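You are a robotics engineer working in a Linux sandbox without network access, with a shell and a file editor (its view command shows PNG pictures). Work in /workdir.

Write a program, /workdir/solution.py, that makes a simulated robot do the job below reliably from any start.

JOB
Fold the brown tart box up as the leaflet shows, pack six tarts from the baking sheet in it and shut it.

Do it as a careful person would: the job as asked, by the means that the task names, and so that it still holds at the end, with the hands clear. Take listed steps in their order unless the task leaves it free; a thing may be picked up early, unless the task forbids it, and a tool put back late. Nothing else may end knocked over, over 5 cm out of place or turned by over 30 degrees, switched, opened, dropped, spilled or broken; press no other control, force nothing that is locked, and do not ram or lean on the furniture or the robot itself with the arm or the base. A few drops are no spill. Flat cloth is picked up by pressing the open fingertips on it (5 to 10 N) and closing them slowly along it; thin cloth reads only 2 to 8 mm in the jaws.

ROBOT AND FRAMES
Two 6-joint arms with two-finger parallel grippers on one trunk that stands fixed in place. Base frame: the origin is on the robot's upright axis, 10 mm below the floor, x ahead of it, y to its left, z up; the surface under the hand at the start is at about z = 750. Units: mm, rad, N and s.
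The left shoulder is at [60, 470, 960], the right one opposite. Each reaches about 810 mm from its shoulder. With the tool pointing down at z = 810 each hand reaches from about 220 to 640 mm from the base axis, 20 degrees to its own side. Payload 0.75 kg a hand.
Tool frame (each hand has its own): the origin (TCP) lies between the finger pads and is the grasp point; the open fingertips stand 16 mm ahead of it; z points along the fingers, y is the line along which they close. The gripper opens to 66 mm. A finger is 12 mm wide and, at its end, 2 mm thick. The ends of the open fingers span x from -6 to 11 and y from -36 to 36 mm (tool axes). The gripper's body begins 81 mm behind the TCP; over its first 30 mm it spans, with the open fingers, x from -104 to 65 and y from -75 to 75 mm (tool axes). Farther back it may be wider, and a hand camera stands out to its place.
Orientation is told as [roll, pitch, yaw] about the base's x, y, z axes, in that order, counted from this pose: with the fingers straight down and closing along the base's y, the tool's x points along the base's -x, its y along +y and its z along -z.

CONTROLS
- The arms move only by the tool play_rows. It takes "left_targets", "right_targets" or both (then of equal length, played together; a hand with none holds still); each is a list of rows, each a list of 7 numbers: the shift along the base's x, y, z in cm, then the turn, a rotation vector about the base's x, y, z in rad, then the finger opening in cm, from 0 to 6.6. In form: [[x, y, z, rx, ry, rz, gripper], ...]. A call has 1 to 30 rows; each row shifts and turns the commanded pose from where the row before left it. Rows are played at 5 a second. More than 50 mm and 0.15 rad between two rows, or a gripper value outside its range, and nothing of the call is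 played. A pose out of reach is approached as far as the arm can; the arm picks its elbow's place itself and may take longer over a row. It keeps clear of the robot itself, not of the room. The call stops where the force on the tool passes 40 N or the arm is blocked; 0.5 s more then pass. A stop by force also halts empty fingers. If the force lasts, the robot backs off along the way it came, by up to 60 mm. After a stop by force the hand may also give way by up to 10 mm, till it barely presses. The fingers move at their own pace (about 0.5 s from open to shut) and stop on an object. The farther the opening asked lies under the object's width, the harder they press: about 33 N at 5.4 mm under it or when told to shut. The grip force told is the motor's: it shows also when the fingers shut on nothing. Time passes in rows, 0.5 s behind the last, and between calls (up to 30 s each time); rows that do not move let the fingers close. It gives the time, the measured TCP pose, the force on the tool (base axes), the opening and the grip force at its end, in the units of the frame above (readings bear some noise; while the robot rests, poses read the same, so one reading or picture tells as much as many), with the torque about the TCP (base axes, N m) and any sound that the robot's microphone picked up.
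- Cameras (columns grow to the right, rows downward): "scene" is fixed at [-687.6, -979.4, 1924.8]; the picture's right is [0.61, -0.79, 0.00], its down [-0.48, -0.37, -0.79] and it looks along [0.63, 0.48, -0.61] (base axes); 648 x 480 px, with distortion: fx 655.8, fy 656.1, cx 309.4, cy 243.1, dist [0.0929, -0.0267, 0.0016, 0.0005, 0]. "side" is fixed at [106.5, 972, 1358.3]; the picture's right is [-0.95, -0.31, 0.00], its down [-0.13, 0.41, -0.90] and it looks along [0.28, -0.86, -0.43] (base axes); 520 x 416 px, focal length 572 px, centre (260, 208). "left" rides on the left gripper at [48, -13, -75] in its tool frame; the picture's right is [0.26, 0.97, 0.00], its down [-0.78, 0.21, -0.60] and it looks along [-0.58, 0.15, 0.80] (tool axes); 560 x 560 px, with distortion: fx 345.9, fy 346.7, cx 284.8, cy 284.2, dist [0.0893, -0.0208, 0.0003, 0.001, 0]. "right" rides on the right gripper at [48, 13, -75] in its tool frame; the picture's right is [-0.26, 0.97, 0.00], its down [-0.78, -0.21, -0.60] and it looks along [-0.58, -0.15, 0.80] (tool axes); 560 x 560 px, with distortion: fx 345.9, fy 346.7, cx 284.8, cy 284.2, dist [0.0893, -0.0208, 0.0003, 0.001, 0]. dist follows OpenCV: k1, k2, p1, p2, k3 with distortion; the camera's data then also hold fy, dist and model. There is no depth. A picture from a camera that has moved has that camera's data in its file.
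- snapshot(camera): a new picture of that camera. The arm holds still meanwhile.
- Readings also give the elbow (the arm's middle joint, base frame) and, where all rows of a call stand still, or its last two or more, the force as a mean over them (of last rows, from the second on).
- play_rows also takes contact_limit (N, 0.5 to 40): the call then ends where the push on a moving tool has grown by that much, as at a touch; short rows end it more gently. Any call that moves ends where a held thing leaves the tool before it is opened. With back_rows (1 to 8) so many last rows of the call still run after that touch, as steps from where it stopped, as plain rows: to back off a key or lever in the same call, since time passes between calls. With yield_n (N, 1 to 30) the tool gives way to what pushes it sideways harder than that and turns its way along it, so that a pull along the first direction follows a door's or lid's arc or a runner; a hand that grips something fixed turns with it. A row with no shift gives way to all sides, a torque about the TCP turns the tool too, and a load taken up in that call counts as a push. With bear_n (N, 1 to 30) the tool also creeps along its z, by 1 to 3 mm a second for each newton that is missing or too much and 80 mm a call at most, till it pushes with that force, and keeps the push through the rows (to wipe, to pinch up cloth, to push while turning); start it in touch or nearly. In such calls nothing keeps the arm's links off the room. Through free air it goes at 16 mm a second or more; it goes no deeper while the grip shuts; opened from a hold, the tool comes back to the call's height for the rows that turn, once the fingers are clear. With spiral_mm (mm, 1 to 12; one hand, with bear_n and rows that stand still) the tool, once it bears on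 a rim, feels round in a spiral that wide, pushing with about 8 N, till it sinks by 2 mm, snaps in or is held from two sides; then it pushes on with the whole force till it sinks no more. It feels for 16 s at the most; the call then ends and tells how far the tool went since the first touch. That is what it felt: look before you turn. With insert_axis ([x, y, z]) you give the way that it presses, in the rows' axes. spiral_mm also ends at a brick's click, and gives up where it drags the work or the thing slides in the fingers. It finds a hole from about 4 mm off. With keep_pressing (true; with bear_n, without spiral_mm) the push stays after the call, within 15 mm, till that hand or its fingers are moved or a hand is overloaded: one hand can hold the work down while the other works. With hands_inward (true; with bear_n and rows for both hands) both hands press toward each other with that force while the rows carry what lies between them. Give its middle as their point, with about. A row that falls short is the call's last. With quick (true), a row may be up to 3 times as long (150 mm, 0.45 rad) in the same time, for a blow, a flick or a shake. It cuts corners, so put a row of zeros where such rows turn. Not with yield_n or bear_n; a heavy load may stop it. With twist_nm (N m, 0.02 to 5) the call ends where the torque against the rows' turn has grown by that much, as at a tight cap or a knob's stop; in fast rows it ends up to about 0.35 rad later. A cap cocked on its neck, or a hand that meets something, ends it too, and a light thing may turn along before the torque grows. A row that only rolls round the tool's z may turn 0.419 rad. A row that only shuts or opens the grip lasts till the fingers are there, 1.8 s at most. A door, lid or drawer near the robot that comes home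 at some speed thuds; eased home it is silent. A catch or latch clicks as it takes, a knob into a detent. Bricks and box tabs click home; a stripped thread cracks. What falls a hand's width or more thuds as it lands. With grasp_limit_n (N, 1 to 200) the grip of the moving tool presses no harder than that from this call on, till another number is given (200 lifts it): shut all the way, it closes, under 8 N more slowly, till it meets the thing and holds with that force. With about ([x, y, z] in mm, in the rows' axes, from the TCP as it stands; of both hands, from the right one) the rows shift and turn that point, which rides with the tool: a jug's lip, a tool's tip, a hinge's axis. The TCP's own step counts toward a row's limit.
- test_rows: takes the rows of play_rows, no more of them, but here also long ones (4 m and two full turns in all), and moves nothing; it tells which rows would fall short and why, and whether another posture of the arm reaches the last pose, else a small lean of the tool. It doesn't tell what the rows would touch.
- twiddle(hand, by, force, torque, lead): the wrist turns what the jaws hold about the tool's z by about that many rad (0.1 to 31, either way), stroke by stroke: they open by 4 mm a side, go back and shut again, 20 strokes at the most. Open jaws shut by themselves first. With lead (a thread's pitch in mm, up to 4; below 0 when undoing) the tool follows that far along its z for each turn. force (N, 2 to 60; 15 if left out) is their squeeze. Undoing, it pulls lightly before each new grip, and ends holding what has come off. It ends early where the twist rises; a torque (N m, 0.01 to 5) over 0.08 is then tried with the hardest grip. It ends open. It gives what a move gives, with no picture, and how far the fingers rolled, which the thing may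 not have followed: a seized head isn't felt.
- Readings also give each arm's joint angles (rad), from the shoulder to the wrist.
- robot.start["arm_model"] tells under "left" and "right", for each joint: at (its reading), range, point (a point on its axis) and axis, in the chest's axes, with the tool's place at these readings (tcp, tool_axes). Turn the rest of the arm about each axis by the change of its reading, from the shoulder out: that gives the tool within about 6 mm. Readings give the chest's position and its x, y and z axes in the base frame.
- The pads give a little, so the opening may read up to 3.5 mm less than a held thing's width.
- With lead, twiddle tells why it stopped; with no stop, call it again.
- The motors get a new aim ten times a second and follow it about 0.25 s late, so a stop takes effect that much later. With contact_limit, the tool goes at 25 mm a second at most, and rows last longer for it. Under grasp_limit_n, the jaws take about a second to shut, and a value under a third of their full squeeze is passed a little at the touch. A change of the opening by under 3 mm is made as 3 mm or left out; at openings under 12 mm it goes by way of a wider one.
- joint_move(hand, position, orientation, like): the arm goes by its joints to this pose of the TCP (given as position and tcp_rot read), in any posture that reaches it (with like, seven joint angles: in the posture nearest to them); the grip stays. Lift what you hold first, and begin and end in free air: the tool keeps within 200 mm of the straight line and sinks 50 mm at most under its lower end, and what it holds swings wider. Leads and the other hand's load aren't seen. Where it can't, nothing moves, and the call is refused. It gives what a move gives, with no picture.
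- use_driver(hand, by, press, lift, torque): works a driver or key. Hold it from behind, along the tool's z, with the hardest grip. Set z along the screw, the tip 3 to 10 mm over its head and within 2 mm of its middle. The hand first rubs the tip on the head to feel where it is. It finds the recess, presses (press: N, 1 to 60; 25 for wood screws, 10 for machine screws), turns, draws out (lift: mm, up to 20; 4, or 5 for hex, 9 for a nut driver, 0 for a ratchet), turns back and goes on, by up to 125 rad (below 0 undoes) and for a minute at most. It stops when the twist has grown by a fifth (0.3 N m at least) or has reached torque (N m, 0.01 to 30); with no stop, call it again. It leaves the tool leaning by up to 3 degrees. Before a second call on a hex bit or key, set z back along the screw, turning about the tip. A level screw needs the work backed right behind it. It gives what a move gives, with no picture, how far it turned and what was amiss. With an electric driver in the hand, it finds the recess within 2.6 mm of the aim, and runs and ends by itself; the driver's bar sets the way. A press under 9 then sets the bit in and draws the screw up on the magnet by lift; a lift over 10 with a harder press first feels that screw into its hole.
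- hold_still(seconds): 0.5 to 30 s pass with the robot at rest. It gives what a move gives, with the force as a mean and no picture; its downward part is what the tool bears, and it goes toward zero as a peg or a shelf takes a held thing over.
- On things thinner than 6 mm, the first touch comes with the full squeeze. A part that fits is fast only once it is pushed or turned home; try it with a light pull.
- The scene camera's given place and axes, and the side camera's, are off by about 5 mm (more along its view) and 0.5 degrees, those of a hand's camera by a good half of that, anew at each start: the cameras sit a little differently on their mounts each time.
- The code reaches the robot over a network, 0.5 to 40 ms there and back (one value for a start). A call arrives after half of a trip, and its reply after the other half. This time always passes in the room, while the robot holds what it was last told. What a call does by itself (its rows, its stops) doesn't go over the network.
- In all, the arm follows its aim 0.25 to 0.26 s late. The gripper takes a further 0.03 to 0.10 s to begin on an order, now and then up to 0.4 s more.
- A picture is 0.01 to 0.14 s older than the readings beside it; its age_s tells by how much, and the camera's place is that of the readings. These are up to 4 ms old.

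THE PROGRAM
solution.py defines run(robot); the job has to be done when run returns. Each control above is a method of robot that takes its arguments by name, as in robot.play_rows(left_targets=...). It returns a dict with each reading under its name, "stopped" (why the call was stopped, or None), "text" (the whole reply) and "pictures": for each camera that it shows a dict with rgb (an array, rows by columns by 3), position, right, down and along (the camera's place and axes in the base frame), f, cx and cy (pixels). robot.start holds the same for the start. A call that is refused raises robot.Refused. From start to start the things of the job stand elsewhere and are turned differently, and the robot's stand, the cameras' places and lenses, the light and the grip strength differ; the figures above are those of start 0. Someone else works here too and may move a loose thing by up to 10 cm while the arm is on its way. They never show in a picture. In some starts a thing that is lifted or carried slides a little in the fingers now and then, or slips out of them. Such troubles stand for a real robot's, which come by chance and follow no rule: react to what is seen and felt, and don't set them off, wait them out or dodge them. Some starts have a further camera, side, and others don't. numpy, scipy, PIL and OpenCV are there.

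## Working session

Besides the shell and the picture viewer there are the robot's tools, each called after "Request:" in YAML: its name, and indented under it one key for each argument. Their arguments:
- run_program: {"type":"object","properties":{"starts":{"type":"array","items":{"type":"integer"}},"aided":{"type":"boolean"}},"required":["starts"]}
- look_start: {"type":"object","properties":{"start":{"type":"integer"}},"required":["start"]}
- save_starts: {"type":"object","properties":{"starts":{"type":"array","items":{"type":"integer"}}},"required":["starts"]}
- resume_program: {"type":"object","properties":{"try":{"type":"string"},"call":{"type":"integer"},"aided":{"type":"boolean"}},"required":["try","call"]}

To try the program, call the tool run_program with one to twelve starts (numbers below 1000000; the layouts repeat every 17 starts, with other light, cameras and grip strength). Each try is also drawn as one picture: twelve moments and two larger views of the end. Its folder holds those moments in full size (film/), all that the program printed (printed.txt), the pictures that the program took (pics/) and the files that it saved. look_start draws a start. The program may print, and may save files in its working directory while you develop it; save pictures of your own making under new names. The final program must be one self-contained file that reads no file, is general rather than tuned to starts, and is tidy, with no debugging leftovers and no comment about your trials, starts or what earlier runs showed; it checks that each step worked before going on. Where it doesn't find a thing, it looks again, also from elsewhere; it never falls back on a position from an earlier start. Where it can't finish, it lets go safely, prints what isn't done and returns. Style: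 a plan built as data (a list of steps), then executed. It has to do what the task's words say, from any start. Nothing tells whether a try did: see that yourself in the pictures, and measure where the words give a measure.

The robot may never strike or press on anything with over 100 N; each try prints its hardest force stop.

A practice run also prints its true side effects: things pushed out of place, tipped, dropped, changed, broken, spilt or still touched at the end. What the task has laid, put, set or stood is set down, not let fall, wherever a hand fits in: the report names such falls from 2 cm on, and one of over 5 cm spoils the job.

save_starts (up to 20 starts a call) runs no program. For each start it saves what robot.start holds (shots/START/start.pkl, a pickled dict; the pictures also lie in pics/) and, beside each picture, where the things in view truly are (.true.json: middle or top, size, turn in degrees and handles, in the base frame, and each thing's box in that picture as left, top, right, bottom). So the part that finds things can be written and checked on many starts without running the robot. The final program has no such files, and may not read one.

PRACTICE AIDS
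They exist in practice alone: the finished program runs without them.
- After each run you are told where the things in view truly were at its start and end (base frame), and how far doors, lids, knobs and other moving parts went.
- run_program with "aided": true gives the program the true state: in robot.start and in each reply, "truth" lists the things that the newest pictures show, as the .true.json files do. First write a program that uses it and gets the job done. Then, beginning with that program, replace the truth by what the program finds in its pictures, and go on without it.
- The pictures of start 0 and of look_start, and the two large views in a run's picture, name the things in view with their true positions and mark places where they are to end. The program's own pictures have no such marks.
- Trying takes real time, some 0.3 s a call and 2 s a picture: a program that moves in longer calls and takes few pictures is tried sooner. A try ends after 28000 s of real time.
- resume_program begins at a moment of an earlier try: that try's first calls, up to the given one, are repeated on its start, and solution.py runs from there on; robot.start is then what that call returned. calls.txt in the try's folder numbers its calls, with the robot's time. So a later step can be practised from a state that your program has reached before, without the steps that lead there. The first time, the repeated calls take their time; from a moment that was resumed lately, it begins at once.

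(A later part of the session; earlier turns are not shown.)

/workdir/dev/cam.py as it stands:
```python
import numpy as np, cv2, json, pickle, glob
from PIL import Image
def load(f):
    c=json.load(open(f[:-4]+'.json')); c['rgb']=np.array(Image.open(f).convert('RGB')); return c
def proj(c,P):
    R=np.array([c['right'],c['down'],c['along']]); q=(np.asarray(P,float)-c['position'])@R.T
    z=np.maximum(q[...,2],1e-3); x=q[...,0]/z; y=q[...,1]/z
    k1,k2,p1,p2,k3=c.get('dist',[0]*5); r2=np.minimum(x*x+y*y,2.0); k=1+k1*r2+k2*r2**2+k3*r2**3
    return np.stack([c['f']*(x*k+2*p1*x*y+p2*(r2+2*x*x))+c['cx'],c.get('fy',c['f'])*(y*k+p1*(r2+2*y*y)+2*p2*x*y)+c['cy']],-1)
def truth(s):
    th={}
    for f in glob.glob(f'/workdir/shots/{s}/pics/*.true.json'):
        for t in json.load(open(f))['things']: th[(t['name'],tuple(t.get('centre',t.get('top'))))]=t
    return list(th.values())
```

Request:
run_program:
  starts: [5,13,12,7]
  aided: true

```text
start 5: the program ran to its end; ended at 147 s after 117 calls; force stops 0; side effects: none; picture: runs/003_start5/film.png
truly, at the start (base frame, mm): brown tart box middle [398.0, -130.0, 742.0], turned -178.0 degrees; tart middle [463.0, 313.0, 754.0], turned 78.0 degrees; brown tart box inside top [398.0, -132.0, 743.0], turned -178.0 degrees; tart middle [568.0, 272.0, 754.0], turned 41.0 degrees; tart middle [594.0, 202.0, 754.0], turned -33.0 degrees; tart middle [543.0, 341.0, 754.0], turned 115.0 degrees; tart middle [515.0, 173.0, 754.0], turned -70.0 degrees; tart middle [489.0, 243.0, 754.0], turned 4.0 degrees; brown tart box front wall middle [395.0, -23.0, 742.0], turned to -0.0 degrees (shut 90.0, open 0.0); brown tart box wall top middle [394.0, 6.0, 742.0], turned to -0.0 degrees (shut 90.0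, open 0.0); brown tart box inner wall middle [393.0, 34.0, 742.0], turned to -0.0 degrees (shut 90.0, open 0.0); brown tart box right front ear middle [263.0, -27.0, 742.0], turned to -0.0 degrees (shut 90.0, open 0.0); brown tart box right side middle [266.0, -134.0, 742.0], turned to 0.0 degrees (shut 90.0, open 0.0); baking sheet middle [529.0, 257.0, 745.0], turned 20.0 degrees; brown tart box left front ear middle [527.0, -19.0, 742.0], turned to -0.0 degrees (shut 90.0, open 0.0); brown tart box left side middle [530.0, -126.0, 742.0], turned to 0.0 degrees (shut 90.0, open 0.0)
truly, at the end (base frame, mm): brown tart box middle [398.0, -130.0, 742.0], turned -178.0 degrees; tart middle [463.0, 313.0, 754.0], turned 78.0 degrees; brown tart box inside top [398.0, -132.0, 743.0], turned -178.0 degrees; tart middle [568.0, 272.0, 754.0], turned 41.0 degrees; tart middle [594.0, 202.0, 754.0], turned -33.0 degrees; tart middle [543.0, 341.0, 754.0], turned 115.0 degrees; tart middle [515.0, 173.0, 754.0], turned -70.0 degrees; tart middle [489.0, 243.0, 754.0], turned 4.0 degrees; brown tart box right front ear middle [263.0, -27.0, 742.0], turned to -0.0 degrees (shut 90.0, open 0.0); brown tart box inner wall middle [393.0, 34.0, 742.0], turned to -0.0 degrees (shut 90.0, open 0.0); brown tart box wall top middle [394.0, 6.0, 742.0], turned to -0.0 degrees (shut 90.0, open 0.0); brown tart box front wall middle [395.0, -23.0, 742.0], turned to -0.0 degrees (shut 90.0, open 0.0); brown tart box right side middle [266.0, -134.0, 742.0], turned to 0.0 degrees (shut 90.0, open 0.0); brown tart box left front ear middle [527.0, -19.0, 742.0], turned to -0.0 degrees (shut 90.0, open 0.0); brown tart box right back ear middle [269.0, -241.0, 742.0], turned to 0.0 degrees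 (shut 90.0, open 0.0); brown tart box left side middle [530.0, -126.0, 742.0], turned to 0.0 degrees (shut 90.0, open 0.0)
truly, parts that move: brown tart box front wall turns from 90 (shut) to 0 (open) degrees: -0 at the start, -0 to -0 on the way, -0 at the end; brown tart box wall top turns from 90 (shut) to 0 (open) degrees: -0 at the start, -0 to -0 on the way, -0 at the end; brown tart box inner wall turns from 90 (shut) to 0 (open) degrees: -0 at the start, -0 to -0 on the way, -0 at the end; brown tart box right front ear turns from 90 (shut) to 0 (open) degrees: -0 at the start, -0 to -0 on the way, -0 at the end; brown tart box right side turns from 90 (shut) to 0 (open) degrees: 0 at the start, 0 to 0 on the way, 0 at the end; brown tart box left front ear turns from 90 (shut) to 0 (open) degrees: -0 at the start, -0 to -0 on the way, -0 at the end; brown tart box left side turns from 90 (shut) to 0 (open) degrees: 0 at the start, 0 to 0 on the way, 0 at the end; brown tart box back wall turns from 90 (shut) to 0 (open) degrees: -0 at the start, -0 to -0 on the way, -0 at the end
 -1.3] rot [ 1.03  1.91 -0.02] F [0.0, 1.3, -4.4] gap 65.9
right t 98.9 cmd [ 300. -600. 1100.] err [-2.2 -1.6  5.2] rot [ 1.89  0.11 -0.  ] F [-5.2, 2.9, -4.6] gap 65.9
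left t 101.2 cmd [ 416.97  129.34 1026.33] err [-2.17  3.16 -2.13] rot [1.46 0.55 0.11] F [-7.1, 4.3, -1.7] gap 65.9
left t 103.4 cmd [391.18 -87.83 878.06] err [-2.18  4.13 -4.76] rot [1.53 0.01 0.76] F [-9.0, 9.9, 1.5] gap 65.9
left t 105.2 cmd [451.81  23.69 881.94] err [ -1.71   3.61 -15.54] rot [1.9  1.36 0.44] F [10.1, -7.5, -5.6] gap 65.9
left t 109.1 cmd [333.9   90.53 876.45] err [-0.4   3.47 -9.65] rot [0.48 1.65 0.52] F [5.3, -5.9, -3.6] gap 65.9
left t 110.9 cmd [353.25 -11.43 853.17] err [-3.35  3.83 -2.07] rot [-0.23  0.66 -0.17] F [-6.3, 10.4, -0.4] gap 65.9
left t 113.4 cmd [ 290.84   47.48 1007.26] err [  0.36   1.92 -14.26] rot [ 1.91  0.4  -0.06] F [1.4, -2.6, -4.5] gap 65.9
left t 116.0 cmd [377.77 -46.78 858.2 ] err [-2.07  4.28 -0.6 ] rot [ 1.13 -0.21  0.37] F [-1.6, 3.3, 2.4] gap 65.9
left t 119.5 cmd [382.38  58.74 938.21] err [ -0.28   1.86 -12.51] rot [ 0.98  1.18 -0.01] F [8.3, -13.8, 0.5] gap 65.9
left t 122.7 cmd [320.28  -6.49 978.68] err [ 2.52  3.39 -1.88] rot [ 1.35 -0.53  0.01] F [-1.0, 1.3, 0.4] gap 65.9
left t 125.0 cmd [280.03  32.9  924.82] err [  2.37   3.5  -10.32] rot [1.25 0.35 0.49] F [3.0, -5.4, -2.2] gap 65.9
left t 126.8 cmd [306.25  18.21 914.44] err [ 0.75  4.99 -3.44] rot [0.94 0.07 0.04] F [-0.6, 0.6, 0.6] gap 65.9
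left t 128.1 cmd [332.98  15.95 953.11] err [ 0.42  3.15 -0.71] rot [ 0.58 -0.58  0.07] F [-6.0, 11.5, -3.0] gap 65.9
left t 130.7 cmd [372.31   6.86 924.84] err [-0.61  3.44 -0.64] rot [ 1.46 -0.2  -0.31] F [-5.6, 7.5, -0.2] gap 65.9
left t 133.0 cmd [300.34  -7.95 851.65] err [-1.04  2.65 -4.45] rot [1.9  0.44 0.35] F [4.0, -5.8, -2.9] gap 65.9
left t 134.8 cmd [362.28  33.1  884.69] err [-1.28  4.4   0.41] rot [1.32 0.36 0.68] F [-8.2, 6.4, 1.1] gap 65.9
left t 136.9 cmd [289.02  69.98 957.44] err [ 1.08  2.02 -5.64] rot [1.22 0.62 0.69] F [6.1, -7.0, 0.2] gap 65.9
left t 138.8 cmd [372.14 -90.24 889.22] err [ 0.56  5.84 -3.72] rot [ 1.35 -0.07  0.72] F [-8.7, 11.6, 0.6] gap 65.9
left t 140.8 cmd [364.62  33.71 946.42] err [ 1.28  2.89 -0.82] rot [ 0.94 -0.54  0.71] F [-13.2, 11.1, -2.1] gap 65.9
left t 144.1 cmd [424.76  59.69 834.34] err [ -4.96   4.31 -12.64] rot [ 2.25  1.64 -0.57] F [6.4, -4.5, -4.8] gap 65.9
left t 147.5 cmd [283.07  41.91 894.08] err [-0.67  3.99 -7.28] rot [1.89 0.13 0.39] F [3.4, -6.7, -2.0] gap 65.9

start 13: the program ran to its end; ended at 142 s after 117 calls; force stops 0; side effects: none; picture: runs/003_start13/film.png
truly, at the start (base frame, mm): brown tart box middle [447.0, -167.0, 733.0], turned 175.0 degrees; tart middle [484.0, 215.0, 745.0], turned 15.0 degrees; brown tart box inside top [447.0, -169.0, 734.0], turned 175.0 degrees; tart middle [492.0, 292.0, 745.0], turned 89.0 degrees; tart middle [477.0, 138.0, 745.0], turned -59.0 degrees; tart middle [406.0, 300.0, 745.0], turned 52.0 degrees; tart middle [391.0, 146.0, 745.0], turned -96.0 degrees; tart middle [398.0, 223.0, 745.0], turned -22.0 degrees; baking sheet middle [441.0, 219.0, 736.0], turned -6.0 degrees; brown tart box right front ear middle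 [326.0, -48.0, 733.0], turned to -0.0 degrees (shut 90.0, open 0.0); brown tart box right side middle [316.0, -155.0, 733.0], turned to 0.0 degrees (shut 90.0, open 0.0); brown tart box right back ear middle [306.0, -261.0, 733.0], turned to 0.0 degrees (shut 90.0, open 0.0); brown tart box front wall middle [457.0, -61.0, 733.0], turned to -0.0 degrees (shut 90.0, open 0.0); brown tart box wall top middle [460.0, -32.0, 733.0], turned to -0.0 degrees (shut 90.0, open 0.0); brown tart box inner wall middle [463.0, -4.0, 733.0], turned to -0.0 degrees (shut 90.0, open 0.0); brown tart box back wall middle [437.0, -274.0, 733.0], turned to -0.0 degrees (shut 90.0, open 0.0)
truly, at the end (base frame, mm): brown tart box middle [447.0, -167.0, 733.0], turned 175.0 degrees; tart middle [484.0, 215.0, 745.0], turned 15.0 degrees; brown tart box inside top [447.0, -169.0, 734.0], turned 175.0 degrees; tart middle [492.0, 292.0, 745.0], turned 89.0 degrees; tart middle [477.0, 138.0, 745.0], turned -59.0 degrees; tart middle [406.0, 300.0, 745.0], turned 52.0 degrees; tart middle [391.0, 146.0, 745.0], turned -96.0 degrees; tart middle [398.0, 223.0, 745.0], turned -22.0 degrees; brown tart box right front ear middle [326.0, -48.0, 733.0], turned to -0.0 degrees (shut 90.0, open 0.0); brown tart box right side middle [316.0, -155.0, 733.0], turned to 0.0 degrees (shut 90.0, open 0.0); brown tart box front wall middle [457.0, -61.0, 733.0], turned to -0.0 degrees (shut 90.0, open 0.0); brown tart box wall top middle [460.0, -32.0, 733.0], turned to -0.0 degrees (shut 90.0, open 0.0); brown tart box inner wall middle [463.0, -4.0, 733.0], turned to -0.0 degrees (shut 90.0, open 0.0); brown tart box right back ear middle [306.0, -261.0, 733.0], turned to 0.0 degrees (shut 90.0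, open 0.0); brown tart box back wall middle [437.0, -274.0, 733.0], turned to -0.0 degrees (shut 90.0, open 0.0); brown tart box left front ear middle [589.0, -73.0, 733.0], turned to -0.0 degrees (shut 90.0, open 0.0)
truly, parts that move: brown tart box right front ear turns from 90 (shut) to 0 (open) degrees: -0 at the start, -0 to -0 on the way, -0 at the end; brown tart box right side turns from 90 (shut) to 0 (open) degrees: 0 at the start, 0 to 0 on the way, 0 at the end; brown tart box right back ear turns from 90 (shut) to 0 (open) degrees: 0 at the start, 0 to 0 on the way, 0 at the end; brown tart box front wall turns from 90 (shut) to 0 (open) degrees: -0 at the start, -0 to -0 on the way, -0 at the end; brown tart box wall top turns from 90 (shut) to 0 (open) degrees: -0 at the start, -0 to -0 on the way, -0 at the end; brown tart box inner wall turns from 90 (shut) to 0 (open) degrees: -0 at the start, -0 to -0 on the way, -0 at the end; brown tart box back wall turns from 90 (shut) to 0 (open) degrees: -0 at the start, -0 to -0 on the way, -0 at the end; brown tart box right lid wing turns from 90 (shut) to 0 (open) degrees: 0 at the start, 0 to 0 on the way, 0 at the end
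] F [4.7, 2.9, 0.2] gap 66.0
right t 97.5 cmd [ 300. -600. 1100.] err [-3.8 -2.   3.3] rot [ 0.92  0.4  -0.12] F [-4.2, 3.2, -4.7] gap 66.0
left t 100.7 cmd [480.93 -13.31 842.82] err [-0.63  5.01 -4.42] rot [1.72 0.24 0.25] F [-10.2, 7.6, 2.5] gap 66.0
left t 102.7 cmd [ 407.45    9.81 1012.1 ] err [-1.05  1.29  0.5 ] rot [ 1.08 -0.12  0.65] F [-11.5, 11.2, -4.7] gap 66.0
left t 105.4 cmd [337.02   0.42 903.1 ] err [ 0.38  2.88 -3.6 ] rot [2.02 0.52 0.08] F [1.6, -2.7, -0.6] gap 66.0
left t 108.2 cmd [340.82 -42.23 850.14] err [-1.92  4.63 -3.94] rot [ 1.44 -0.4   0.33] F [-5.2, 12.0, 0.2] gap 66.0
left t 109.8 cmd [348.38 -16.67 845.62] err [ -2.18   4.17 -15.12] rot [2.61 0.07 0.32] F [8.2, -12.1, -1.7] gap 66.0
left t 111.3 cmd [424.76 -91.01 901.03] err [-0.46  6.11 -3.03] rot [1.74 0.29 0.5 ] F [-10.1, 15.3, -0.6] gap 66.0
left t 112.7 cmd [ 400.25 -106.53  855.  ] err [ -3.35   4.23 -20.9 ] rot [2.66 0.53 0.57] F [8.9, -15.1, -3.8] gap 66.0
left t 114.5 cmd [331.37   2.59 903.54] err [ -1.07   2.01 -12.44] rot [ 2.18 -0.04  0.39] F [5.4, -9.0, -4.4] gap 66.0
left t 116.9 cmd [355.25  -5.68 879.06] err [-1.45  3.58 -1.66] rot [ 2.08  0.24 -0.37] F [-7.6, 10.0, -1.2] gap 66.0
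left t 119.1 cmd [ 323.68 -132.16  873.37] err [-3.88  6.36 -1.77] rot [2.17 0.2  0.71] F [-4.7, 12.5, 0.9] gap 66.0
left t 121.9 cmd [334.51 -71.6  915.6 ] err [ -2.91   2.5  -19.1 ] rot [1.88 0.34 0.  ] F [3.3, -8.8, -2.5] gap 66.0
left t 123.4 cmd [322.84  14.39 938.05] err [ -0.04   0.41 -10.65] rot [ 0.77 -0.18 -0.06] F [6.2, -13.5, -0.3] gap 66.0
left t 125.2 cmd [313.93  -9.61 858.93] err [-3.83  5.41 -1.63] rot [ 1.01 -0.6  -0.39] F [-5.8, 11.8, -0.4] gap 66.0
left t 127.8 cmd [451.48 -10.53 880.66] err [-2.08  2.63 -4.26] rot [ 1.78 -0.4   0.83] F [-14.4, 10.4, 1.1] gap 66.0
left t 129.6 cmd [416.96  27.92 918.22] err [ -1.16  -0.12 -14.92] rot [1.64 0.44 0.14] F [12.1, -12.1, -1.6] gap 66.0
left t 132.8 cmd [505.8   11.46 918.23] err [ 0.2   0.94 -2.63] rot [ 1.8   0.36 -0.59] F [5.8, -4.1, 2.1] gap 66.0
left t 135.3 cmd [395.97  43.06 910.71] err [ -1.17   0.14 -12.21] rot [2.01 0.79 0.6 ] F [10.1, -8.3, -3.7] gap 66.0
left t 137.1 cmd [ 360.52 -115.64  930.13] err [-4.92  1.74 -4.83] rot [2.3  0.53 0.14] F [-6.6, 11.8, 0.2] gap 66.0
left t 139.5 cmd [302.06 -79.36 919.03] err [-3.46  1.06 -1.43] rot [ 1.55 -0.12  0.45] F [-6.3, 16.7, -3.1] gap 66.0
left t 142.3 cmd [314.24 -50.52 918.19] err [ -1.34   1.22 -13.59] rot [ 3.14  0.91 -0.11] F [5.6, -10.7, -1.3] gap 66.0

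start 12: the program ran to its end; ended at 140 s after 117 calls; force stops 0; side effects: none; picture: runs/003_start12/film.png
truly, at the start (base frame, mm): brown tart box middle [403.0, -92.0, 746.0], turned 166.0 degrees; tart middle [402.0, 291.0, 759.0], turned -9.0 degrees; brown tart box inside top [402.0, -94.0, 748.0], turned 166.0 degrees; tart middle [411.0, 215.0, 759.0], turned -83.0 degrees; tart middle [486.0, 301.0, 759.0], turned 28.0 degrees; tart middle [477.0, 377.0, 759.0], turned 102.0 degrees; tart middle [495.0, 224.0, 759.0], turned -46.0 degrees; tart middle [393.0, 367.0, 759.0], turned 65.0 degrees; brown tart box right front ear middle [301.0, 44.0, 746.0], turned to -0.0 degrees (shut 90.0, open 0.0); brown tart box front wall middle [429.0, 12.0, 746.0], turned to -0.0 degrees (shut 90.0, open 0.0); brown tart box right side middle [275.0, -60.0, 746.0], turned to 0.0 degrees (shut 90.0, open 0.0); brown tart box wall top middle [436.0, 40.0, 746.0], turned to -0.0 degrees (shut 90.0, open 0.0); brown tart box inner wall middle [442.0, 68.0, 746.0], turned to -0.0 degrees (shut 90.0, open 0.0); brown tart box right back ear middle [249.0, -164.0, 746.0], turned to 0.0 degrees (shut 90.0, open 0.0); brown tart box back wall middle [377.0, -196.0, 746.0], turned to -0.0 degrees (shut 90.0, open 0.0); baking sheet middle [444.0, 296.0, 750.0], turned 7.0 degrees
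truly, at the end (base frame, mm): brown tart box middle [403.0, -92.0, 746.0], turned 166.0 degrees; tart middle [402.0, 291.0, 759.0], turned -9.0 degrees; brown tart box inside top [402.0, -94.0, 748.0], turned 166.0 degrees; tart middle [411.0, 215.0, 759.0], turned -83.0 degrees; tart middle [486.0, 301.0, 759.0], turned 28.0 degrees; tart middle [477.0, 377.0, 759.0], turned 102.0 degrees; tart middle [495.0, 224.0, 759.0], turned -46.0 degrees; tart middle [393.0, 367.0, 759.0], turned 65.0 degrees; brown tart box front wall middle [429.0, 12.0, 746.0], turned to -0.0 degrees (shut 90.0, open 0.0); brown tart box wall top middle [436.0, 40.0, 746.0], turned to -0.0 degrees (shut 90.0, open 0.0); brown tart box inner wall middle [442.0, 68.0, 746.0], turned to -0.0 degrees (shut 90.0, open 0.0); brown tart box right front ear middle [301.0, 44.0, 746.0], turned to -0.0 degrees (shut 90.0, open 0.0); brown tart box right side middle [275.0, -60.0, 746.0], turned to 0.0 degrees (shut 90.0, open 0.0); brown tart box left front ear middle [557.0, -20.0, 746.0], turned to -0.0 degrees (shut 90.0, open 0.0); brown tart box left side middle [531.0, -124.0, 746.0], turned to 0.0 degrees (shut 90.0, open 0.0); brown tart box back wall middle [377.0, -196.0, 746.0], turned to -0.0 degrees (shut 90.0, open 0.0)
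truly, parts that move: brown tart box right front ear turns from 90 (shut) to 0 (open) degrees: -0 at the start, -0 to -0 on the way, -0 at the end; brown tart box front wall turns from 90 (shut) to 0 (open) degrees: -0 at the start, -0 to -0 on the way, -0 at the end; brown tart box right side turns from 90 (shut) to 0 (open) degrees: 0 at the start, 0 to 0 on the way, 0 at the end; brown tart box wall top turns from 90 (shut) to 0 (open) degrees: -0 at the start, -0 to -0 on the way, -0 at the end; brown tart box inner wall turns from 90 (shut) to 0 (open) degrees: -0 at the start, -0 to -0 on the way, -0 at the end; brown tart box right back ear turns from 90 (shut) to 0 (open) degrees: 0 at the start, 0 to 0 on the way, 0 at the end; brown tart box back wall turns from 90 (shut) to 0 (open) degrees: -0 at the start, -0 to -0 on the way, -0 at the end; brown tart box left front ear turns from 90 (shut) to 0 (open) degrees: -0 at the start, -0 to -0 on the way, -0 at the end
 1.6] rot [0.62 1.44 0.02] F [-0.3, 0.7, -5.1] gap 65.9
right t 93.0 cmd [ 300. -600. 1100.] err [-2.5  3.   8. ] rot [ 1.89 -0.12 -0.11] F [-4.7, 2.3, -5.9] gap 65.9
left t 96.1 cmd [372.22 -42.87 847.  ] err [-2.22  4.47 -4.3 ] rot [1.61 0.02 0.02] F [-7.6, 7.6, 3.0] gap 65.9
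left t 98.1 cmd [ 295.49    6.18 1019.58] err [ 1.41 -0.58 -8.58] rot [ 1.35 -0.02 -0.13] F [-5.1, 9.9, -4.8] gap 65.9
left t 100.3 cmd [400.35  43.03 881.45] err [2.05 2.27 0.55] rot [ 1.31  0.01 -0.13] F [-1.0, 1.7, 2.7] gap 65.9
left t 102.9 cmd [380.96  88.13 926.7 ] err [ -0.16   0.37 -12.3 ] rot [1.96 0.51 0.11] F [9.2, -7.6, -1.0] gap 65.9
left t 104.9 cmd [352.73  62.69 896.08] err [ 1.07  2.11 -1.98] rot [ 1.54 -0.03  0.12] F [-2.6, 3.6, 1.3] gap 65.9
left t 108.5 cmd [321.43 -84.55 942.77] err [  1.17   2.65 -19.27] rot [ 2.57  1.71 -0.58] F [6.9, -9.6, -1.6] gap 65.9
left t 110.0 cmd [297.44 -67.04 902.19] err [ 0.56  1.34 -8.59] rot [ 2.04  0.87 -0.46] F [3.1, -7.4, -0.4] gap 65.9
left t 113.0 cmd [374.51  27.26 952.48] err [ 0.19  0.64 -2.88] rot [ 1.59  0.38 -0.  ] F [-9.2, 9.6, -2.9] gap 65.9
left t 115.2 cmd [361.69  75.   867.08] err [  0.81   3.7  -12.28] rot [2.12 0.73 0.48] F [8.0, -10.2, -1.8] gap 65.9
left t 117.0 cmd [ 300.94   29.74 1009.11] err [ 3.06  0.06 -2.41] rot [ 1.51 -0.35 -0.07] F [-5.7, 10.7, -4.3] gap 65.9
left t 119.6 cmd [331.94 -93.8  915.81] err [ 1.56  4.3  -3.31] rot [1.72 0.51 0.41] F [-5.2, 11.6, -1.3] gap 65.9
left t 121.8 cmd [459.45  90.12 890.33] err [  3.35   4.78 -14.43] rot [2.11 1.43 0.86] F [8.9, -6.3, -2.3] gap 65.9
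left t 124.5 cmd [ 324.86   31.25 1002.75] err [ 1.24  2.75 -3.05] rot [ 0.78 -0.39  0.02] F [-6.5, 11.7, -3.7] gap 65.9
left t 127.1 cmd [320.95 -47.17 870.34] err [ 1.85  4.37 -3.04] rot [0.41 0.18 0.24] F [-6.0, 14.4, -0.1] gap 65.9
left t 129.3 cmd [420.22  73.76 955.74] err [  2.58   2.14 -14.44] rot [1.43 0.35 0.26] F [11.0, -11.6, 0.2] gap 65.9
left t 132.5 cmd [346.38 116.55 987.54] err [  4.32   0.95 -10.24] rot [0.2  1.39 0.23] F [7.1, -8.5, 0.4] gap 65.9
left t 133.9 cmd [352.15  91.63 970.44] err [ 3.25  1.47 -3.64] rot [-0.26  1.33 -0.03] F [3.1, -5.3, 1.9] gap 65.9
left t 135.5 cmd [409.68 190.93 985.25] err [ 3.42  0.07 -7.55] rot [-0.1   1.36  0.23] F [8.0, -4.8, -0.8] gap 65.9
left t 137.8 cmd [364.08 110.42 878.53] err [3.82 2.98 0.87] rot [-0.05  0.23  0.58] F [-0.1, 1.0, 3.2] gap 65.9
left t 139.6 cmd [378.63  35.48 872.27] err [ 1.97  2.92 -2.27] rot [0.04 0.85 0.8 ] F [-10.6, 9.9, -0.6] gap 65.9

start 7: the program ran to its end; ended at 152 s after 117 calls; force stops 0; side effects: none; picture: runs/003_start7/film.png
truly, at the start (base frame, mm): brown tart box middle [359.0, -227.0, 742.0], turned -173.0 degrees; tart middle [471.0, 154.0, 755.0], turned -17.0 degrees; brown tart box inside top [359.0, -229.0, 743.0], turned -173.0 degrees; tart middle [420.0, 87.0, 755.0], turned -91.0 degrees; tart middle [453.0, 274.0, 755.0], turned 20.0 degrees; tart middle [401.0, 207.0, 755.0], turned -54.0 degrees; tart middle [350.0, 140.0, 755.0], turned -128.0 degrees; tart middle [523.0, 220.0, 755.0], turned 57.0 degrees; baking sheet middle [436.0, 180.0, 745.0], turned -38.0 degrees; brown tart box wall top middle [343.0, -92.0, 742.0], turned to -0.0 degrees (shut 90.0, open 0.0); brown tart box inner wall middle [340.0, -64.0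, 742.0], turned to -0.0 degrees (shut 90.0, open 0.0); brown tart box front wall middle [347.0, -121.0, 742.0], turned to -0.0 degrees (shut 90.0, open 0.0); brown tart box left front ear middle [478.0, -105.0, 742.0], turned to -0.0 degrees (shut 90.0, open 0.0); brown tart box right front ear middle [216.0, -136.0, 742.0], turned to -0.0 degrees (shut 90.0, open 0.0); brown tart box left side middle [491.0, -212.0, 742.0], turned to 0.0 degrees (shut 90.0, open 0.0); brown tart box right side middle [228.0, -243.0, 742.0], turned to 0.0 degrees (shut 90.0, open 0.0)
truly, at the end (base frame, mm): brown tart box middle [359.0, -227.0, 742.0], turned -173.0 degrees; tart middle [471.0, 154.0, 755.0], turned -17.0 degrees; brown tart box inside top [359.0, -229.0, 743.0], turned -173.0 degrees; tart middle [420.0, 87.0, 755.0], turned -91.0 degrees; tart middle [453.0, 274.0, 755.0], turned 20.0 degrees; tart middle [401.0, 207.0, 755.0], turned -54.0 degrees; tart middle [350.0, 140.0, 755.0], turned -128.0 degrees; tart middle [523.0, 220.0, 755.0], turned 57.0 degrees; brown tart box inner wall middle [340.0, -64.0, 742.0], turned to -0.0 degrees (shut 90.0, open 0.0); brown tart box wall top middle [343.0, -92.0, 742.0], turned to -0.0 degrees (shut 90.0, open 0.0); brown tart box front wall middle [347.0, -121.0, 742.0], turned to -0.0 degrees (shut 90.0, open 0.0); brown tart box right front ear middle [216.0, -136.0, 742.0], turned to -0.0 degrees (shut 90.0, open 0.0); baking sheet middle [436.0, 180.0, 745.0], turned -38.0 degrees; brown tart box left front ear middle [478.0, -105.0, 742.0], turned to -0.0 degrees (shut 90.0, open 0.0); brown tart box right side middle [228.0, -243.0, 742.0], turned to 0.0 degrees (shut 90.0, open 0.0); brown tart box left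 side middle [491.0, -212.0, 742.0], turned to 0.0 degrees (shut 90.0, open 0.0)
truly, parts that move: brown tart box wall top turns from 90 (shut) to 0 (open) degrees: -0 at the start, -0 to -0 on the way, -0 at the end; brown tart box inner wall turns from 90 (shut) to 0 (open) degrees: -0 at the start, -0 to -0 on the way, -0 at the end; brown tart box front wall turns from 90 (shut) to 0 (open) degrees: -0 at the start, -0 to -0 on the way, -0 at the end; brown tart box left front ear turns from 90 (shut) to 0 (open) degrees: -0 at the start, -0 to -0 on the way, -0 at the end; brown tart box right front ear turns from 90 (shut) to 0 (open) degrees: -0 at the start, -0 to -0 on the way, -0 at the end; brown tart box left side turns from 90 (shut) to 0 (open) degrees: 0 at the start, 0 to 0 on the way, 0 at the end; brown tart box right side turns from 90 (shut) to 0 (open) degrees: 0 at the start, 0 to 0 on the way, 0 at the end; brown tart box back wall turns from 90 (shut) to 0 (open) degrees: -0 at the start, -0 to -0 on the way, -0 at the end
 [2.4 1.9 2. ] rot [0.25 0.97 0.36] F [0.2, 0.0, -3.6] gap 65.9
right t 104.7 cmd [ 300. -600. 1100.] err [1.8 3.3 5.6] rot [1.72 0.23 0.11] F [-5.0, 2.2, -4.6] gap 65.9
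left t 107.8 cmd [278.94 -46.98 918.79] err [0.86 1.68 0.11] rot [-0.14 -0.09  0.34] F [-6.6, 13.2, -1.5] gap 65.9
left t 111.6 cmd [330.09 -59.41 983.74] err [  2.81  -0.49 -14.84] rot [2.58 0.75 0.58] F [7.9, -9.5, -1.1] gap 65.9
left t 114.4 cmd [340.51 -69.74 853.46] err [-1.61  2.24 -1.66] rot [ 2.28  0.12 -0.69] F [-6.0, 8.1, 2.4] gap 65.9
left t 116.2 cmd [400.52 -80.16 947.03] err [ -1.22   2.76 -23.53] rot [ 3.67  2.32 -0.13] F [1.3, -1.9, -5.1] gap 65.9
left t 118.0 cmd [278.12  46.51 938.63] err [ 1.78 -0.81 -5.43] rot [ 2.59  0.65 -0.39] F [4.9, -6.6, -4.1] gap 65.9
left t 121.4 cmd [362.93  -4.64 932.37] err [0.47 0.34 0.03] rot [0.8  0.25 1.34] F [-9.8, 7.8, 0.6] gap 65.9
left t 123.8 cmd [362.2  -54.73 900.9 ] err [ 0.6   1.43 -1.  ] rot [ 1.35 -0.34  0.37] F [-5.1, 8.6, 0.4] gap 65.9
left t 126.2 cmd [372.93 -88.25 871.24] err [-0.63  1.15 -2.14] rot [ 0.19 -0.33  0.53] F [-8.7, 13.8, -0.3] gap 65.9
left t 129.2 cmd [261.01 -48.66 883.21] err [  1.29   1.66 -15.31] rot [0.78 1.34 0.32] F [6.6, -17.0, -2.8] gap 65.9
left t 131.0 cmd [370.41  -8.72 945.15] err [  1.19   1.42 -18.65] rot [1.57 2.5  0.13] F [5.1, -8.2, -2.3] gap 65.9
left t 132.4 cmd [346.48 -27.17 881.06] err [ 0.82  1.07 -0.86] rot [ 0.16  1.13 -0.57] F [-6.6, 11.4, -0.7] gap 65.9
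left t 133.8 cmd [376.73 -37.48 881.32] err [-1.63  0.88 -2.12] rot [ 0.24  1.85 -0.28] F [-7.7, 13.3, 0.5] gap 65.9
left t 136.4 cmd [297.79 -18.92 965.38] err [  1.61  -1.48 -13.28] rot [ 0.87  0.83 -0.26] F [8.2, -12.7, -0.4] gap 65.9
left t 138.0 cmd [281.87 -18.12 868.67] err [0.23 0.12 3.23] rot [-0.21 -0.44  0.11] F [-2.2, 1.4, 2.9] gap 65.9
left t 140.2 cmd [280.38 -40.82 969.33] err [2.02 0.02 0.17] rot [-0.26  0.81  0.38] F [-4.6, 9.9, -2.3] gap 65.9
left t 143.2 cmd [286.55 -92.63 847.36] err [1.95 1.23 2.34] rot [ 0.15 -0.87  0.14] F [0.9, -0.7, 3.2] gap 65.9
left t 146.1 cmd [372.55 -33.53 991.65] err [ 2.75  0.83 -0.95] rot [ 1.97 -0.62  0.09] F [-11.3, 11.5, -3.8] gap 65.9
left t 147.7 cmd [381.71  44.37 965.92] err [  3.89  -0.27 -11.82] rot [2.44 0.52 0.36] F [9.7, -7.2, -2.8] gap 65.9
left t 149.7 cmd [374.52 -61.42 966.01] err [  1.08  -1.58 -13.31] rot [ 2.81  0.84 -0.26] F [5.3, -5.7, -3.2] gap 65.9
left t 151.7 cmd [317.74  23.99 940.58] err [ 4.66  1.21 -9.78] rot [2.78 0.99 0.23] F [4.9, -7.1, -3.2] gap 65.9
```

```bash
cd /workdir && cat >> dev/cam.py <<'E'
def readlog(d):
    out=[]
    with open(f'/workdir/runs/{d}/log.pkl','rb') as f:
        while True:
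            try: out.append(pickle.load(f))
            except Exception: break
    return out
def pic(p):
    return {**p,'rgb':cv2.imdecode(p['rgb'],1)}
E
cat > dev/fit0.py <<'E'
from cam import *
from scipy.spatial.transform import Rotation as Rot
from scipy.ndimage import map_coordinates
half=[(0,190),(39,190),(39,192.5),(67,192.5),(67,190),(102,190),(102,133),(105,133),(105,82),(108,82),(108,136),(147,136),(157,120),(157,78),(158.5,78),(158.5,-78),(157,-78),(157,-120),(147,-136),(108,-136),(108,-82),(105,-82),(105,-132),(102,-136),(116,-139),(130,-152),(146,-180),(146,-245),(112,-283),(100,-285),(95,-329),(0,-329)]
try: half=json.load(open('half.json'))
except Exception: pass
def outline(half): return np.array(half+[(-x,y) for x,y in half[::-1]],float)
def samples(step=4):
    o=outline(half); P=[];N=[]
    for a,b in zip(o[:-1],o[1:]):
        L=np.linalg.norm(b-a)
        if L<8: continue
        m=(a+b)/2
        if 103<abs(m[0])<111 and 80<abs(m[1])<134: continue
        t=(b-a)/L
        for u in np.arange(2,L-1.9,step): P.append(a+t*u); N.append([-t[1],t[0]])
    return np.array(P),np.array(N)
P2,N2=samples()
def cam_of(c,T):
    return {**c,'position':T[1],'right':T[0][0],'down':T[0][1],'along':T[0][2]}
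def upd(T,d): return (T[0]@Rot.from_rotvec(d[3:]).as_matrix().T,T[1]+d[:3])
def fit(c,T,ranges=(40,30,20,10,5,3,3)):
    im=c['rgb'].astype(np.float32)
    ims=cv2.GaussianBlur(im,(0,0),0.8)
    chroma=(ims[...,0]-ims[...,1])/(ims[...,0]+ims[...,1]+20); red=ims[...,0]
    dark=cv2.dilate((ims.max(2)<60).astype(np.uint8),np.ones((9,9)))
    H,W=red.shape
    for r in ranges:
        facing=((T[1][:2]-P2)*N2).sum(1)>0
        P=np.c_[P2,np.where(facing,0,3.0)]
        uv=proj(cam_of(c,T),P); tn=proj(cam_of(c,T),P+np.c_[-N2[:,1],N2[:,0],0*N2[:,0]]*0.5)-uv; no=proj(cam_of(c,T),P+np.c_[N2,0*N2[:,0]]*0.5)-uv
        n=np.c_[tn[:,1],-tn[:,0]]; n/=np.linalg.norm(n,axis=1)[:,None]+1e-9; n*=np.sign((n*no).sum(1))[:,None]
        s=np.arange(-r-2,r+2.01,0.5); X=uv[:,None]+n[:,None]*s[None,:,None]
        g=lambda a,o=1:map_coordinates(a,[X[...,1],X[...,0]],order=o,mode='nearest')
        v=g(red); ch=g(chroma); dk=g(dark,0)
        ins=(X[...,0]>2)&(X[...,0]<W-3)&(X[...,1]>2)&(X[...,1]<H-3)
        d=(v[:,2:-6]-v[:,6:-2])*((ch[:,:-8]-ch[:,8:])>0.03)*(dk[:,4:-4]==0)*ins[:,4:-4]
        k=d[:,1:-1].argmax(1)+1; i=np.arange(len(k)); ok=d[i,k]>12
        a,b,e=d[i,k-1],d[i,k],d[i,k+1]
        off=s[4:-4][k]+0.5*np.clip(0.5*(a-e)/np.minimum(a-2*b+e,-1e-6),-.5,.5)
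        if ok.sum()<30: return None
        tgt=(uv+n*off[:,None])[ok]; n=n[ok]; P=P[ok]
        for it in range(6):
            f=lambda T:((proj(cam_of(c,T),P)-tgt)*n).sum(1)
            r0=f(T); J=np.stack([(f(upd(T,np.eye(6)[j]*e))-r0)/e for j,e in enumerate([.01]*3+[1e-5]*3)],1)
            sc=max(0.4,r/(2+2*it)); w=1/(1+(r0/sc)**2)
            Hs=J.T@(J*w[:,None])
            T=upd(T,-np.linalg.solve(Hs+np.diag([1e-2]*3+[1e3]*3)*sc*sc,J.T@(w*r0)))
    r0=f(T)
    return dict(T=T,n=int((abs(r0)<1).sum()),nall=len(r0),med=np.median(abs(r0)),cov=np.linalg.inv(Hs+1e-9*np.eye(6)),P=P,tgt=tgt,nrm=n,res=r0)
def rz(a): return Rot.from_euler('z',a).as_matrix()
if __name__=='__main__':
  import sys
  for s in (5,13,12,7):
    L=readlog(f'003_start{s}')
    b=[t for t in L[0][2]['truth'] if t['name']=='brown tart box'][0]
    C=np.array(b['centre'][:2]+[b['foot_top_z'][0]]); Y=rz(np.radians(b['yaw']-180))
    res=[]
    for i,(name,kw,o) in enumerate(L):
        if name!='snapshot': last=o; continue
        h=kw['camera']; c=pic(o['pictures'][h])
        T0=(np.array([c['right'],c['down'],c['along']])@Y,(c['position']-C)@Y)
        F=fit(c,T0)
        if F is None: continue
        F.update(i=i,h=h,T0=T0,last=last); res.append(F)
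        if s==5 and len(res)%3==0: print(i,h,F['n'],F['nall'],round(F['med'],2),np.sqrt(np.diag(F['cov'])[:3]).round(1),(F['T'][1]-T0[1]).round(1),np.degrees(Rot.from_matrix(F['T'][0].T@T0[0]).as_rotvec()).round(1))
    pickle.dump(res,open(f'fits{s}.pkl','wb'))
E
cat > dev/mosaic.py <<'E'
from fit0 import *
res=0.25
X,Y=np.meshgrid(np.arange(-170,170,res),np.arange(200,-340,-res)); P=np.stack([X,Y,X*0+3],-1)
acc=np.zeros(X.shape+(3,),np.float32); W=np.zeros(X.shape,np.float32)
for s in (5,):
    L=readlog(f'003_start{s}')
    for F in pickle.load(open(f'fits{s}.pkl','rb')):
        if F['h']!='right' or F['n']<90 or np.sqrt(np.diag(F['cov'])[:3]).max()>1.5: continue
        c=cam_of(pic(L[F['i']][2]['pictures'][F['h']]),F['T'])
        m=np.ones((560,560),np.float32); cv2.fillPoly(m,[np.array([[0,300],[170,220],[200,260],[130,560],[0,560]]),np.array([[375,165],[560,175],[560,560],[540,560],[375,220]])],0)
        uv=proj(c,P).astype(np.float32)
        v=P-F['T'][1]; d=np.linalg.norm(v,axis=-1)
        w=cv2.remap(m,uv[...,0],uv[...,1],cv2.INTER_NEAREST)*(abs(v[...,2])/d)**12*(200/d)**4
        acc+=cv2.remap(c['rgb'],uv[...,0],uv[...,1],cv2.INTER_CUBIC,borderMode=cv2.BORDER_REPLICATE)*w[...,None]; W+=w
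im=(acc/(W[...,None]+1e-12)).astype(np.uint8); np.save('mosaic.npy',im)
o=outline(half); px=np.c_[(o[:,0]+170)/res,(200-o[:,1])/res]
cv2.polylines(im,[np.round(px*16).astype(np.int32)],True,(255,0,0),1,cv2.LINE_AA,4)
for x in range(-160,170,10):
    for y in range(-330,200,10): cv2.circle(im,(int((x+170)/res),int((200-y)/res)),2 if x%50==0 and y%50==0 else 0,(0,0,255),-1)
Image.fromarray(np.rot90(im[:,680:])).save('/workdir/pics/a.jpg',quality=92)
E
cd dev && python3 fit0.py && python3 mosaic.py
```

```text
7 right 99 152 0.58 [1.1 0.8 1.3] [-6.  -3.2  6.3] [-2.3 -3.4 -2.1]
13 right 98 131 0.19 [3.3 2.9 3.4] [ 3.7 18.5 -6.5] [-4.  -1.1 -1. ]
19 right 114 160 0.26 [2.7 2.4 2.1] [-7.3  6.9 -6.3] [-2.7 -1.4 -0.1]
25 right 107 121 0.21 [2.3 4.5 2.1] [  4.2 -20.1 -11.9] [ 2.2 -4.5  3.7]
31 right 101 140 0.34 [4.  2.4 1.5] [-21.5  19.7   5. ] [-3.8 -5.   1.3]
37 right 88 100 0.22 [6.9 6.9 3.2] [  8.4 -11.6  -7.3] [-0.1 -0.2  0.7]
43 right 125 188 0.3 [3.2 0.9 0.6] [-0.9  7.8 -3.9] [-2.5 -2.1 -0.5]
49 right 84 100 0.2 [4.5 4.4 1.6] [-31.8  37.7  -9.7] [-8.2 -4.   4. ]
55 right 103 124 0.12 [3.2 2.5 0.7] [ 20.3 -17.6  -2.7] [0.8 1.1 2.6]
61 right 163 236 0.37 [1.2 1.2 0.8] [-1.2  8.2 -5.9] [-2.  -2.2 -0.6]
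67 right 82 115 0.29 [7.4 7.3 1.2] [27.8 25.6  8.4] [-4.4  3.4 -3. ]
73 right 132 164 0.26 [1.8 0.9 0.8] [-3.1  3.6 -3. ] [-2.8 -1.6  0. ]
79 left 105 127 0.23 [8.4 5.  1.4] [-25.3 -12.8 -13.2] [ 4.2 -3.1  2.1]
85 left 186 266 0.27 [0.7 0.2 0.6] [-1.3 -2.8 -4.8] [2.8 0.2 0.8]
91 left 54 59 0.12 [ 5.7 29.5 14.2] [-3.4 -4.9 23.6] [ 1.6  5.5 -1.1]
97 left 150 221 0.42 [1.4 0.6 1.7] [  5.   -4.2 -10.5] [ 2.6 -1.6  2.3]
103 left 54 64 0.23 [43.5  7.6 16.6] [ 3.8 10.4 -9.5] [ 0.9 -1.6  2.2]
109 left 155 194 0.3 [1.  0.4 1.3] [  4.1  -1.9 -11.4] [1.7 0.7 0.7]
115 left 45 54 0.09 [ 9.6  3.  16.5] [ 4.8 -5.3 -3.8] [ 4.5  1.9 -0. ]
```

View /workdir/pics/a.jpg

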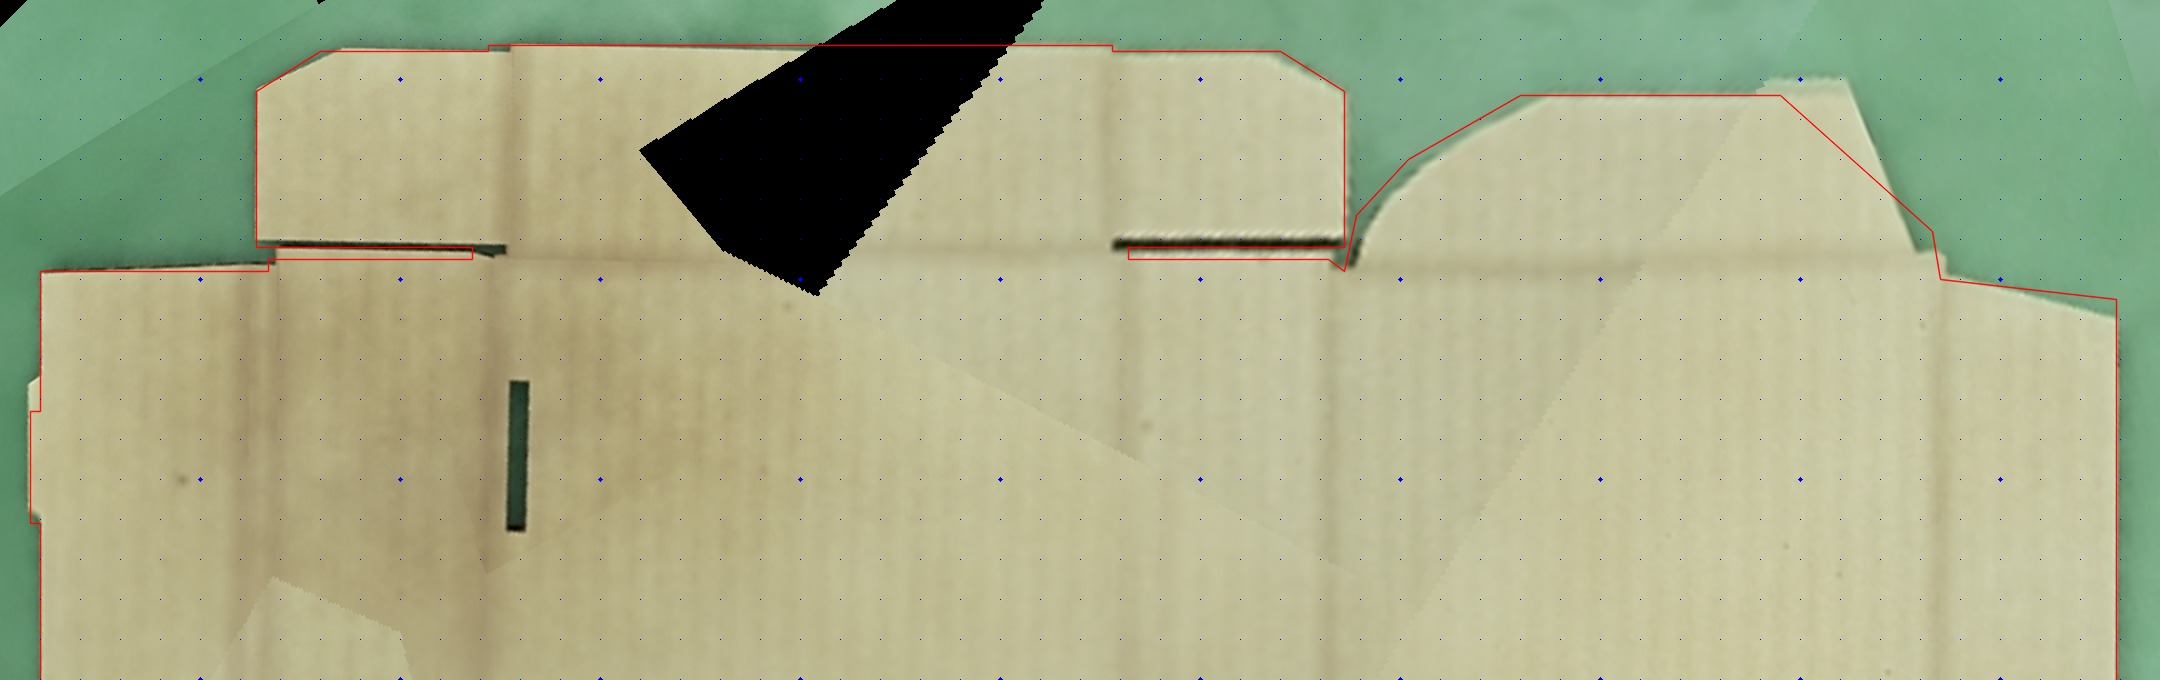

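```bash
cd /workdir/dev && cat > hinges.py <<'E'
from cam import *
from collections import defaultdict
sets=[truth(s) for s in range(17)]
for s in (5,13,12,7):
    th={}
    for n,k,o in readlog(f'003_start{s}'):
        for t in o['truth']: th[t['name']]=t
    sets.append(list(th.values()))
def pts(th):
    d={}
    for t in th:
        if t['name'].startswith('brown tart box') and 'centre' in t:
            d[t['name'][15:],'c']=t['centre']
            if 'pivot' in t: d[t['name'][15:],'p']=t['pivot']
            if 'handles' in t: d[t['name'][15:],'h']=t['handles'][0]
    return d
D=[pts(t) for t in sets]; yaw=[np.radians([t for t in th if t['name']=='brown tart box'][0]['yaw']-180) for th in sets]; C=[np.array(d['','c'][:2]) for d in D]
R=lambda a:np.array([[np.cos(a),-np.sin(a)],[np.sin(a),np.cos(a)]])
for it in range(10):
    M=defaultdict(list)
    for d,a,c in zip(D,yaw,C):
        for k,v in d.items(): M[k].append((np.array(v[:2])-c)@R(a))
    m={k:np.mean(v,0) for k,v in M.items()}
    for i,d in enumerate(D):
        if len(d)<5: continue
        A=np.array([m[k] for k in d]); B=np.array([d[k][:2] for k in d]); a=A-A.mean(0); b=B-B.mean(0)
        yaw[i]=np.arctan2((a[:,0]*b[:,1]-a[:,1]*b[:,0]).sum(),(a*b).sum()); C[i]=B.mean(0)-R(yaw[i])@A.mean(0)
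for k in sorted(m): print(k,m[k].round(1),len(M[k]),np.std(M[k],0).round(1))
print([(c.round(2).tolist(),round(np.degrees(a),2)) for c,a in zip(C[-4:],yaw[-4:])])
print([t for th in sets[-4:] for t in th if 'leaflet' in t['name']])
E
python3 hinges.py
```

```text
('', 'c') [-0.1 -0. ] 21 [0.3 0.3]
('back wall', 'c') [  -0.4 -107.5] 12 [0.2 0.3]
('back wall', 'p') [ -0.2 -81.9] 12 [0.3 0.2]
('front wall', 'c') [  0.4 107.1] 21 [0.3 0.2]
('front wall', 'p') [ 0.3 81.4] 21 [0.3 0.2]
('inner wall', 'c') [  0.4 164.4] 21 [0.3 0.3]
('inner wall', 'h') [  0.4 181.5] 21 [0.3 0.2]
('inner wall', 'p') [  0.4 139.2] 21 [0.3 0.3]
('left back ear', 'c') [ 131.9 -107.3] 7 [0.2 0.3]
('left back ear', 'h') [ 121.5 -129.1] 7 [0.3 0.2]
('left back ear', 'p') [132.5 -78.6] 7 [0.2 0.3]
('left front ear', 'c') [132.4 107. ] 18 [0.3 0.2]
('left front ear', 'h') [122.2 129.9] 18 [0.2 0.3]
('left front ear', 'p') [133.1  77.8] 18 [0.3 0.2]
('left lid wing', 'c') [ 121.4 -213.1] 4 [0.3 0.2]
('left lid wing', 'h') [ 136.8 -224.8] 4 [0.2 0.2]
('left lid wing', 'p') [ 101.7 -209.4] 4 [0.3 0.2]
('left side', 'c') [132.2  -0.4] 15 [0.4 0.2]
('left side', 'p') [106.5  -0.4] 15 [0.3 0.2]
('lid', 'c') [-1.000e-01 -2.092e+02] 4 [0.1 0.2]
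('lid', 'p') [  -0.2 -132.7] 4 [0.1 0.3]
('lid flap', 'c') [  -0.5 -307. ] 4 [0.2 0.1]
('lid flap', 'h') [  -0.7 -320.9] 4 [0.2 0.3]
('lid flap', 'p') [  -0.5 -285.8] 4 [0.3 0.2]
('right back ear', 'c') [-132.1 -106.5] 9 [0.3 0.2]
('right back ear', 'h') [-128.1 -128.5] 9 [0.2 0.2]
('right back ear', 'p') [-132.9  -78.1] 9 [0.3 0.3]
('right front ear', 'c') [-131.7  107.7] 18 [0.3 0.1]
('right front ear', 'h') [-127.5  130.4] 18 [0.2 0.2]
('right front ear', 'p') [-132.4   78.4] 18 [0.3 0.3]
('right lid wing', 'c') [-122.2 -212.6] 4 [0.2 0.2]
('right lid wing', 'h') [-137.6 -224.2] 4 [0.2 0.1]
('right lid wing', 'p') [-102.4 -209.2] 4 [0.4 0.2]
('right side', 'c') [-132.1    0.2] 18 [0.2 0.3]
('right side', 'p') [-1.063e+02  1.000e-01] 18 [0.3 0.3]
('wall top', 'c') [  0.3 136.1] 21 [0.3 0.2]
('wall top', 'p') [  0.4 132.5] 21 [0.2 0.3]
[([397.96, -130.19], np.float64(1.93)), ([447.32, -167.33], np.float64(-5.25)), ([402.94, -91.96], np.float64(-13.81)), ([359.22, -227.18], np.float64(6.84))]
[{'name': 'tart box leaflet', 'centre': [782.0, -207.0, 873.0], 'size': [420.0, 193.0, 265.0], 'yaw': -96.0, 'tilt': 0, 'foot_top_z': [740.0, 1005.0]}, {'name': 'tart box leaflet', 'centre': [796.0, -169.0, 864.0], 'size': [420.0, 193.0, 265.0], 'yaw': -69.0, 'tilt': 0, 'foot_top_z': [731.0, 997.0]}, {'name': 'tart box leaflet', 'centre': [659.0, -320.0, 873.0], 'size': [420.0, 193.0, 265.0], 'yaw': -85.0, 'tilt': 0, 'foot_top_z': [740.0, 1005.0]}]
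```

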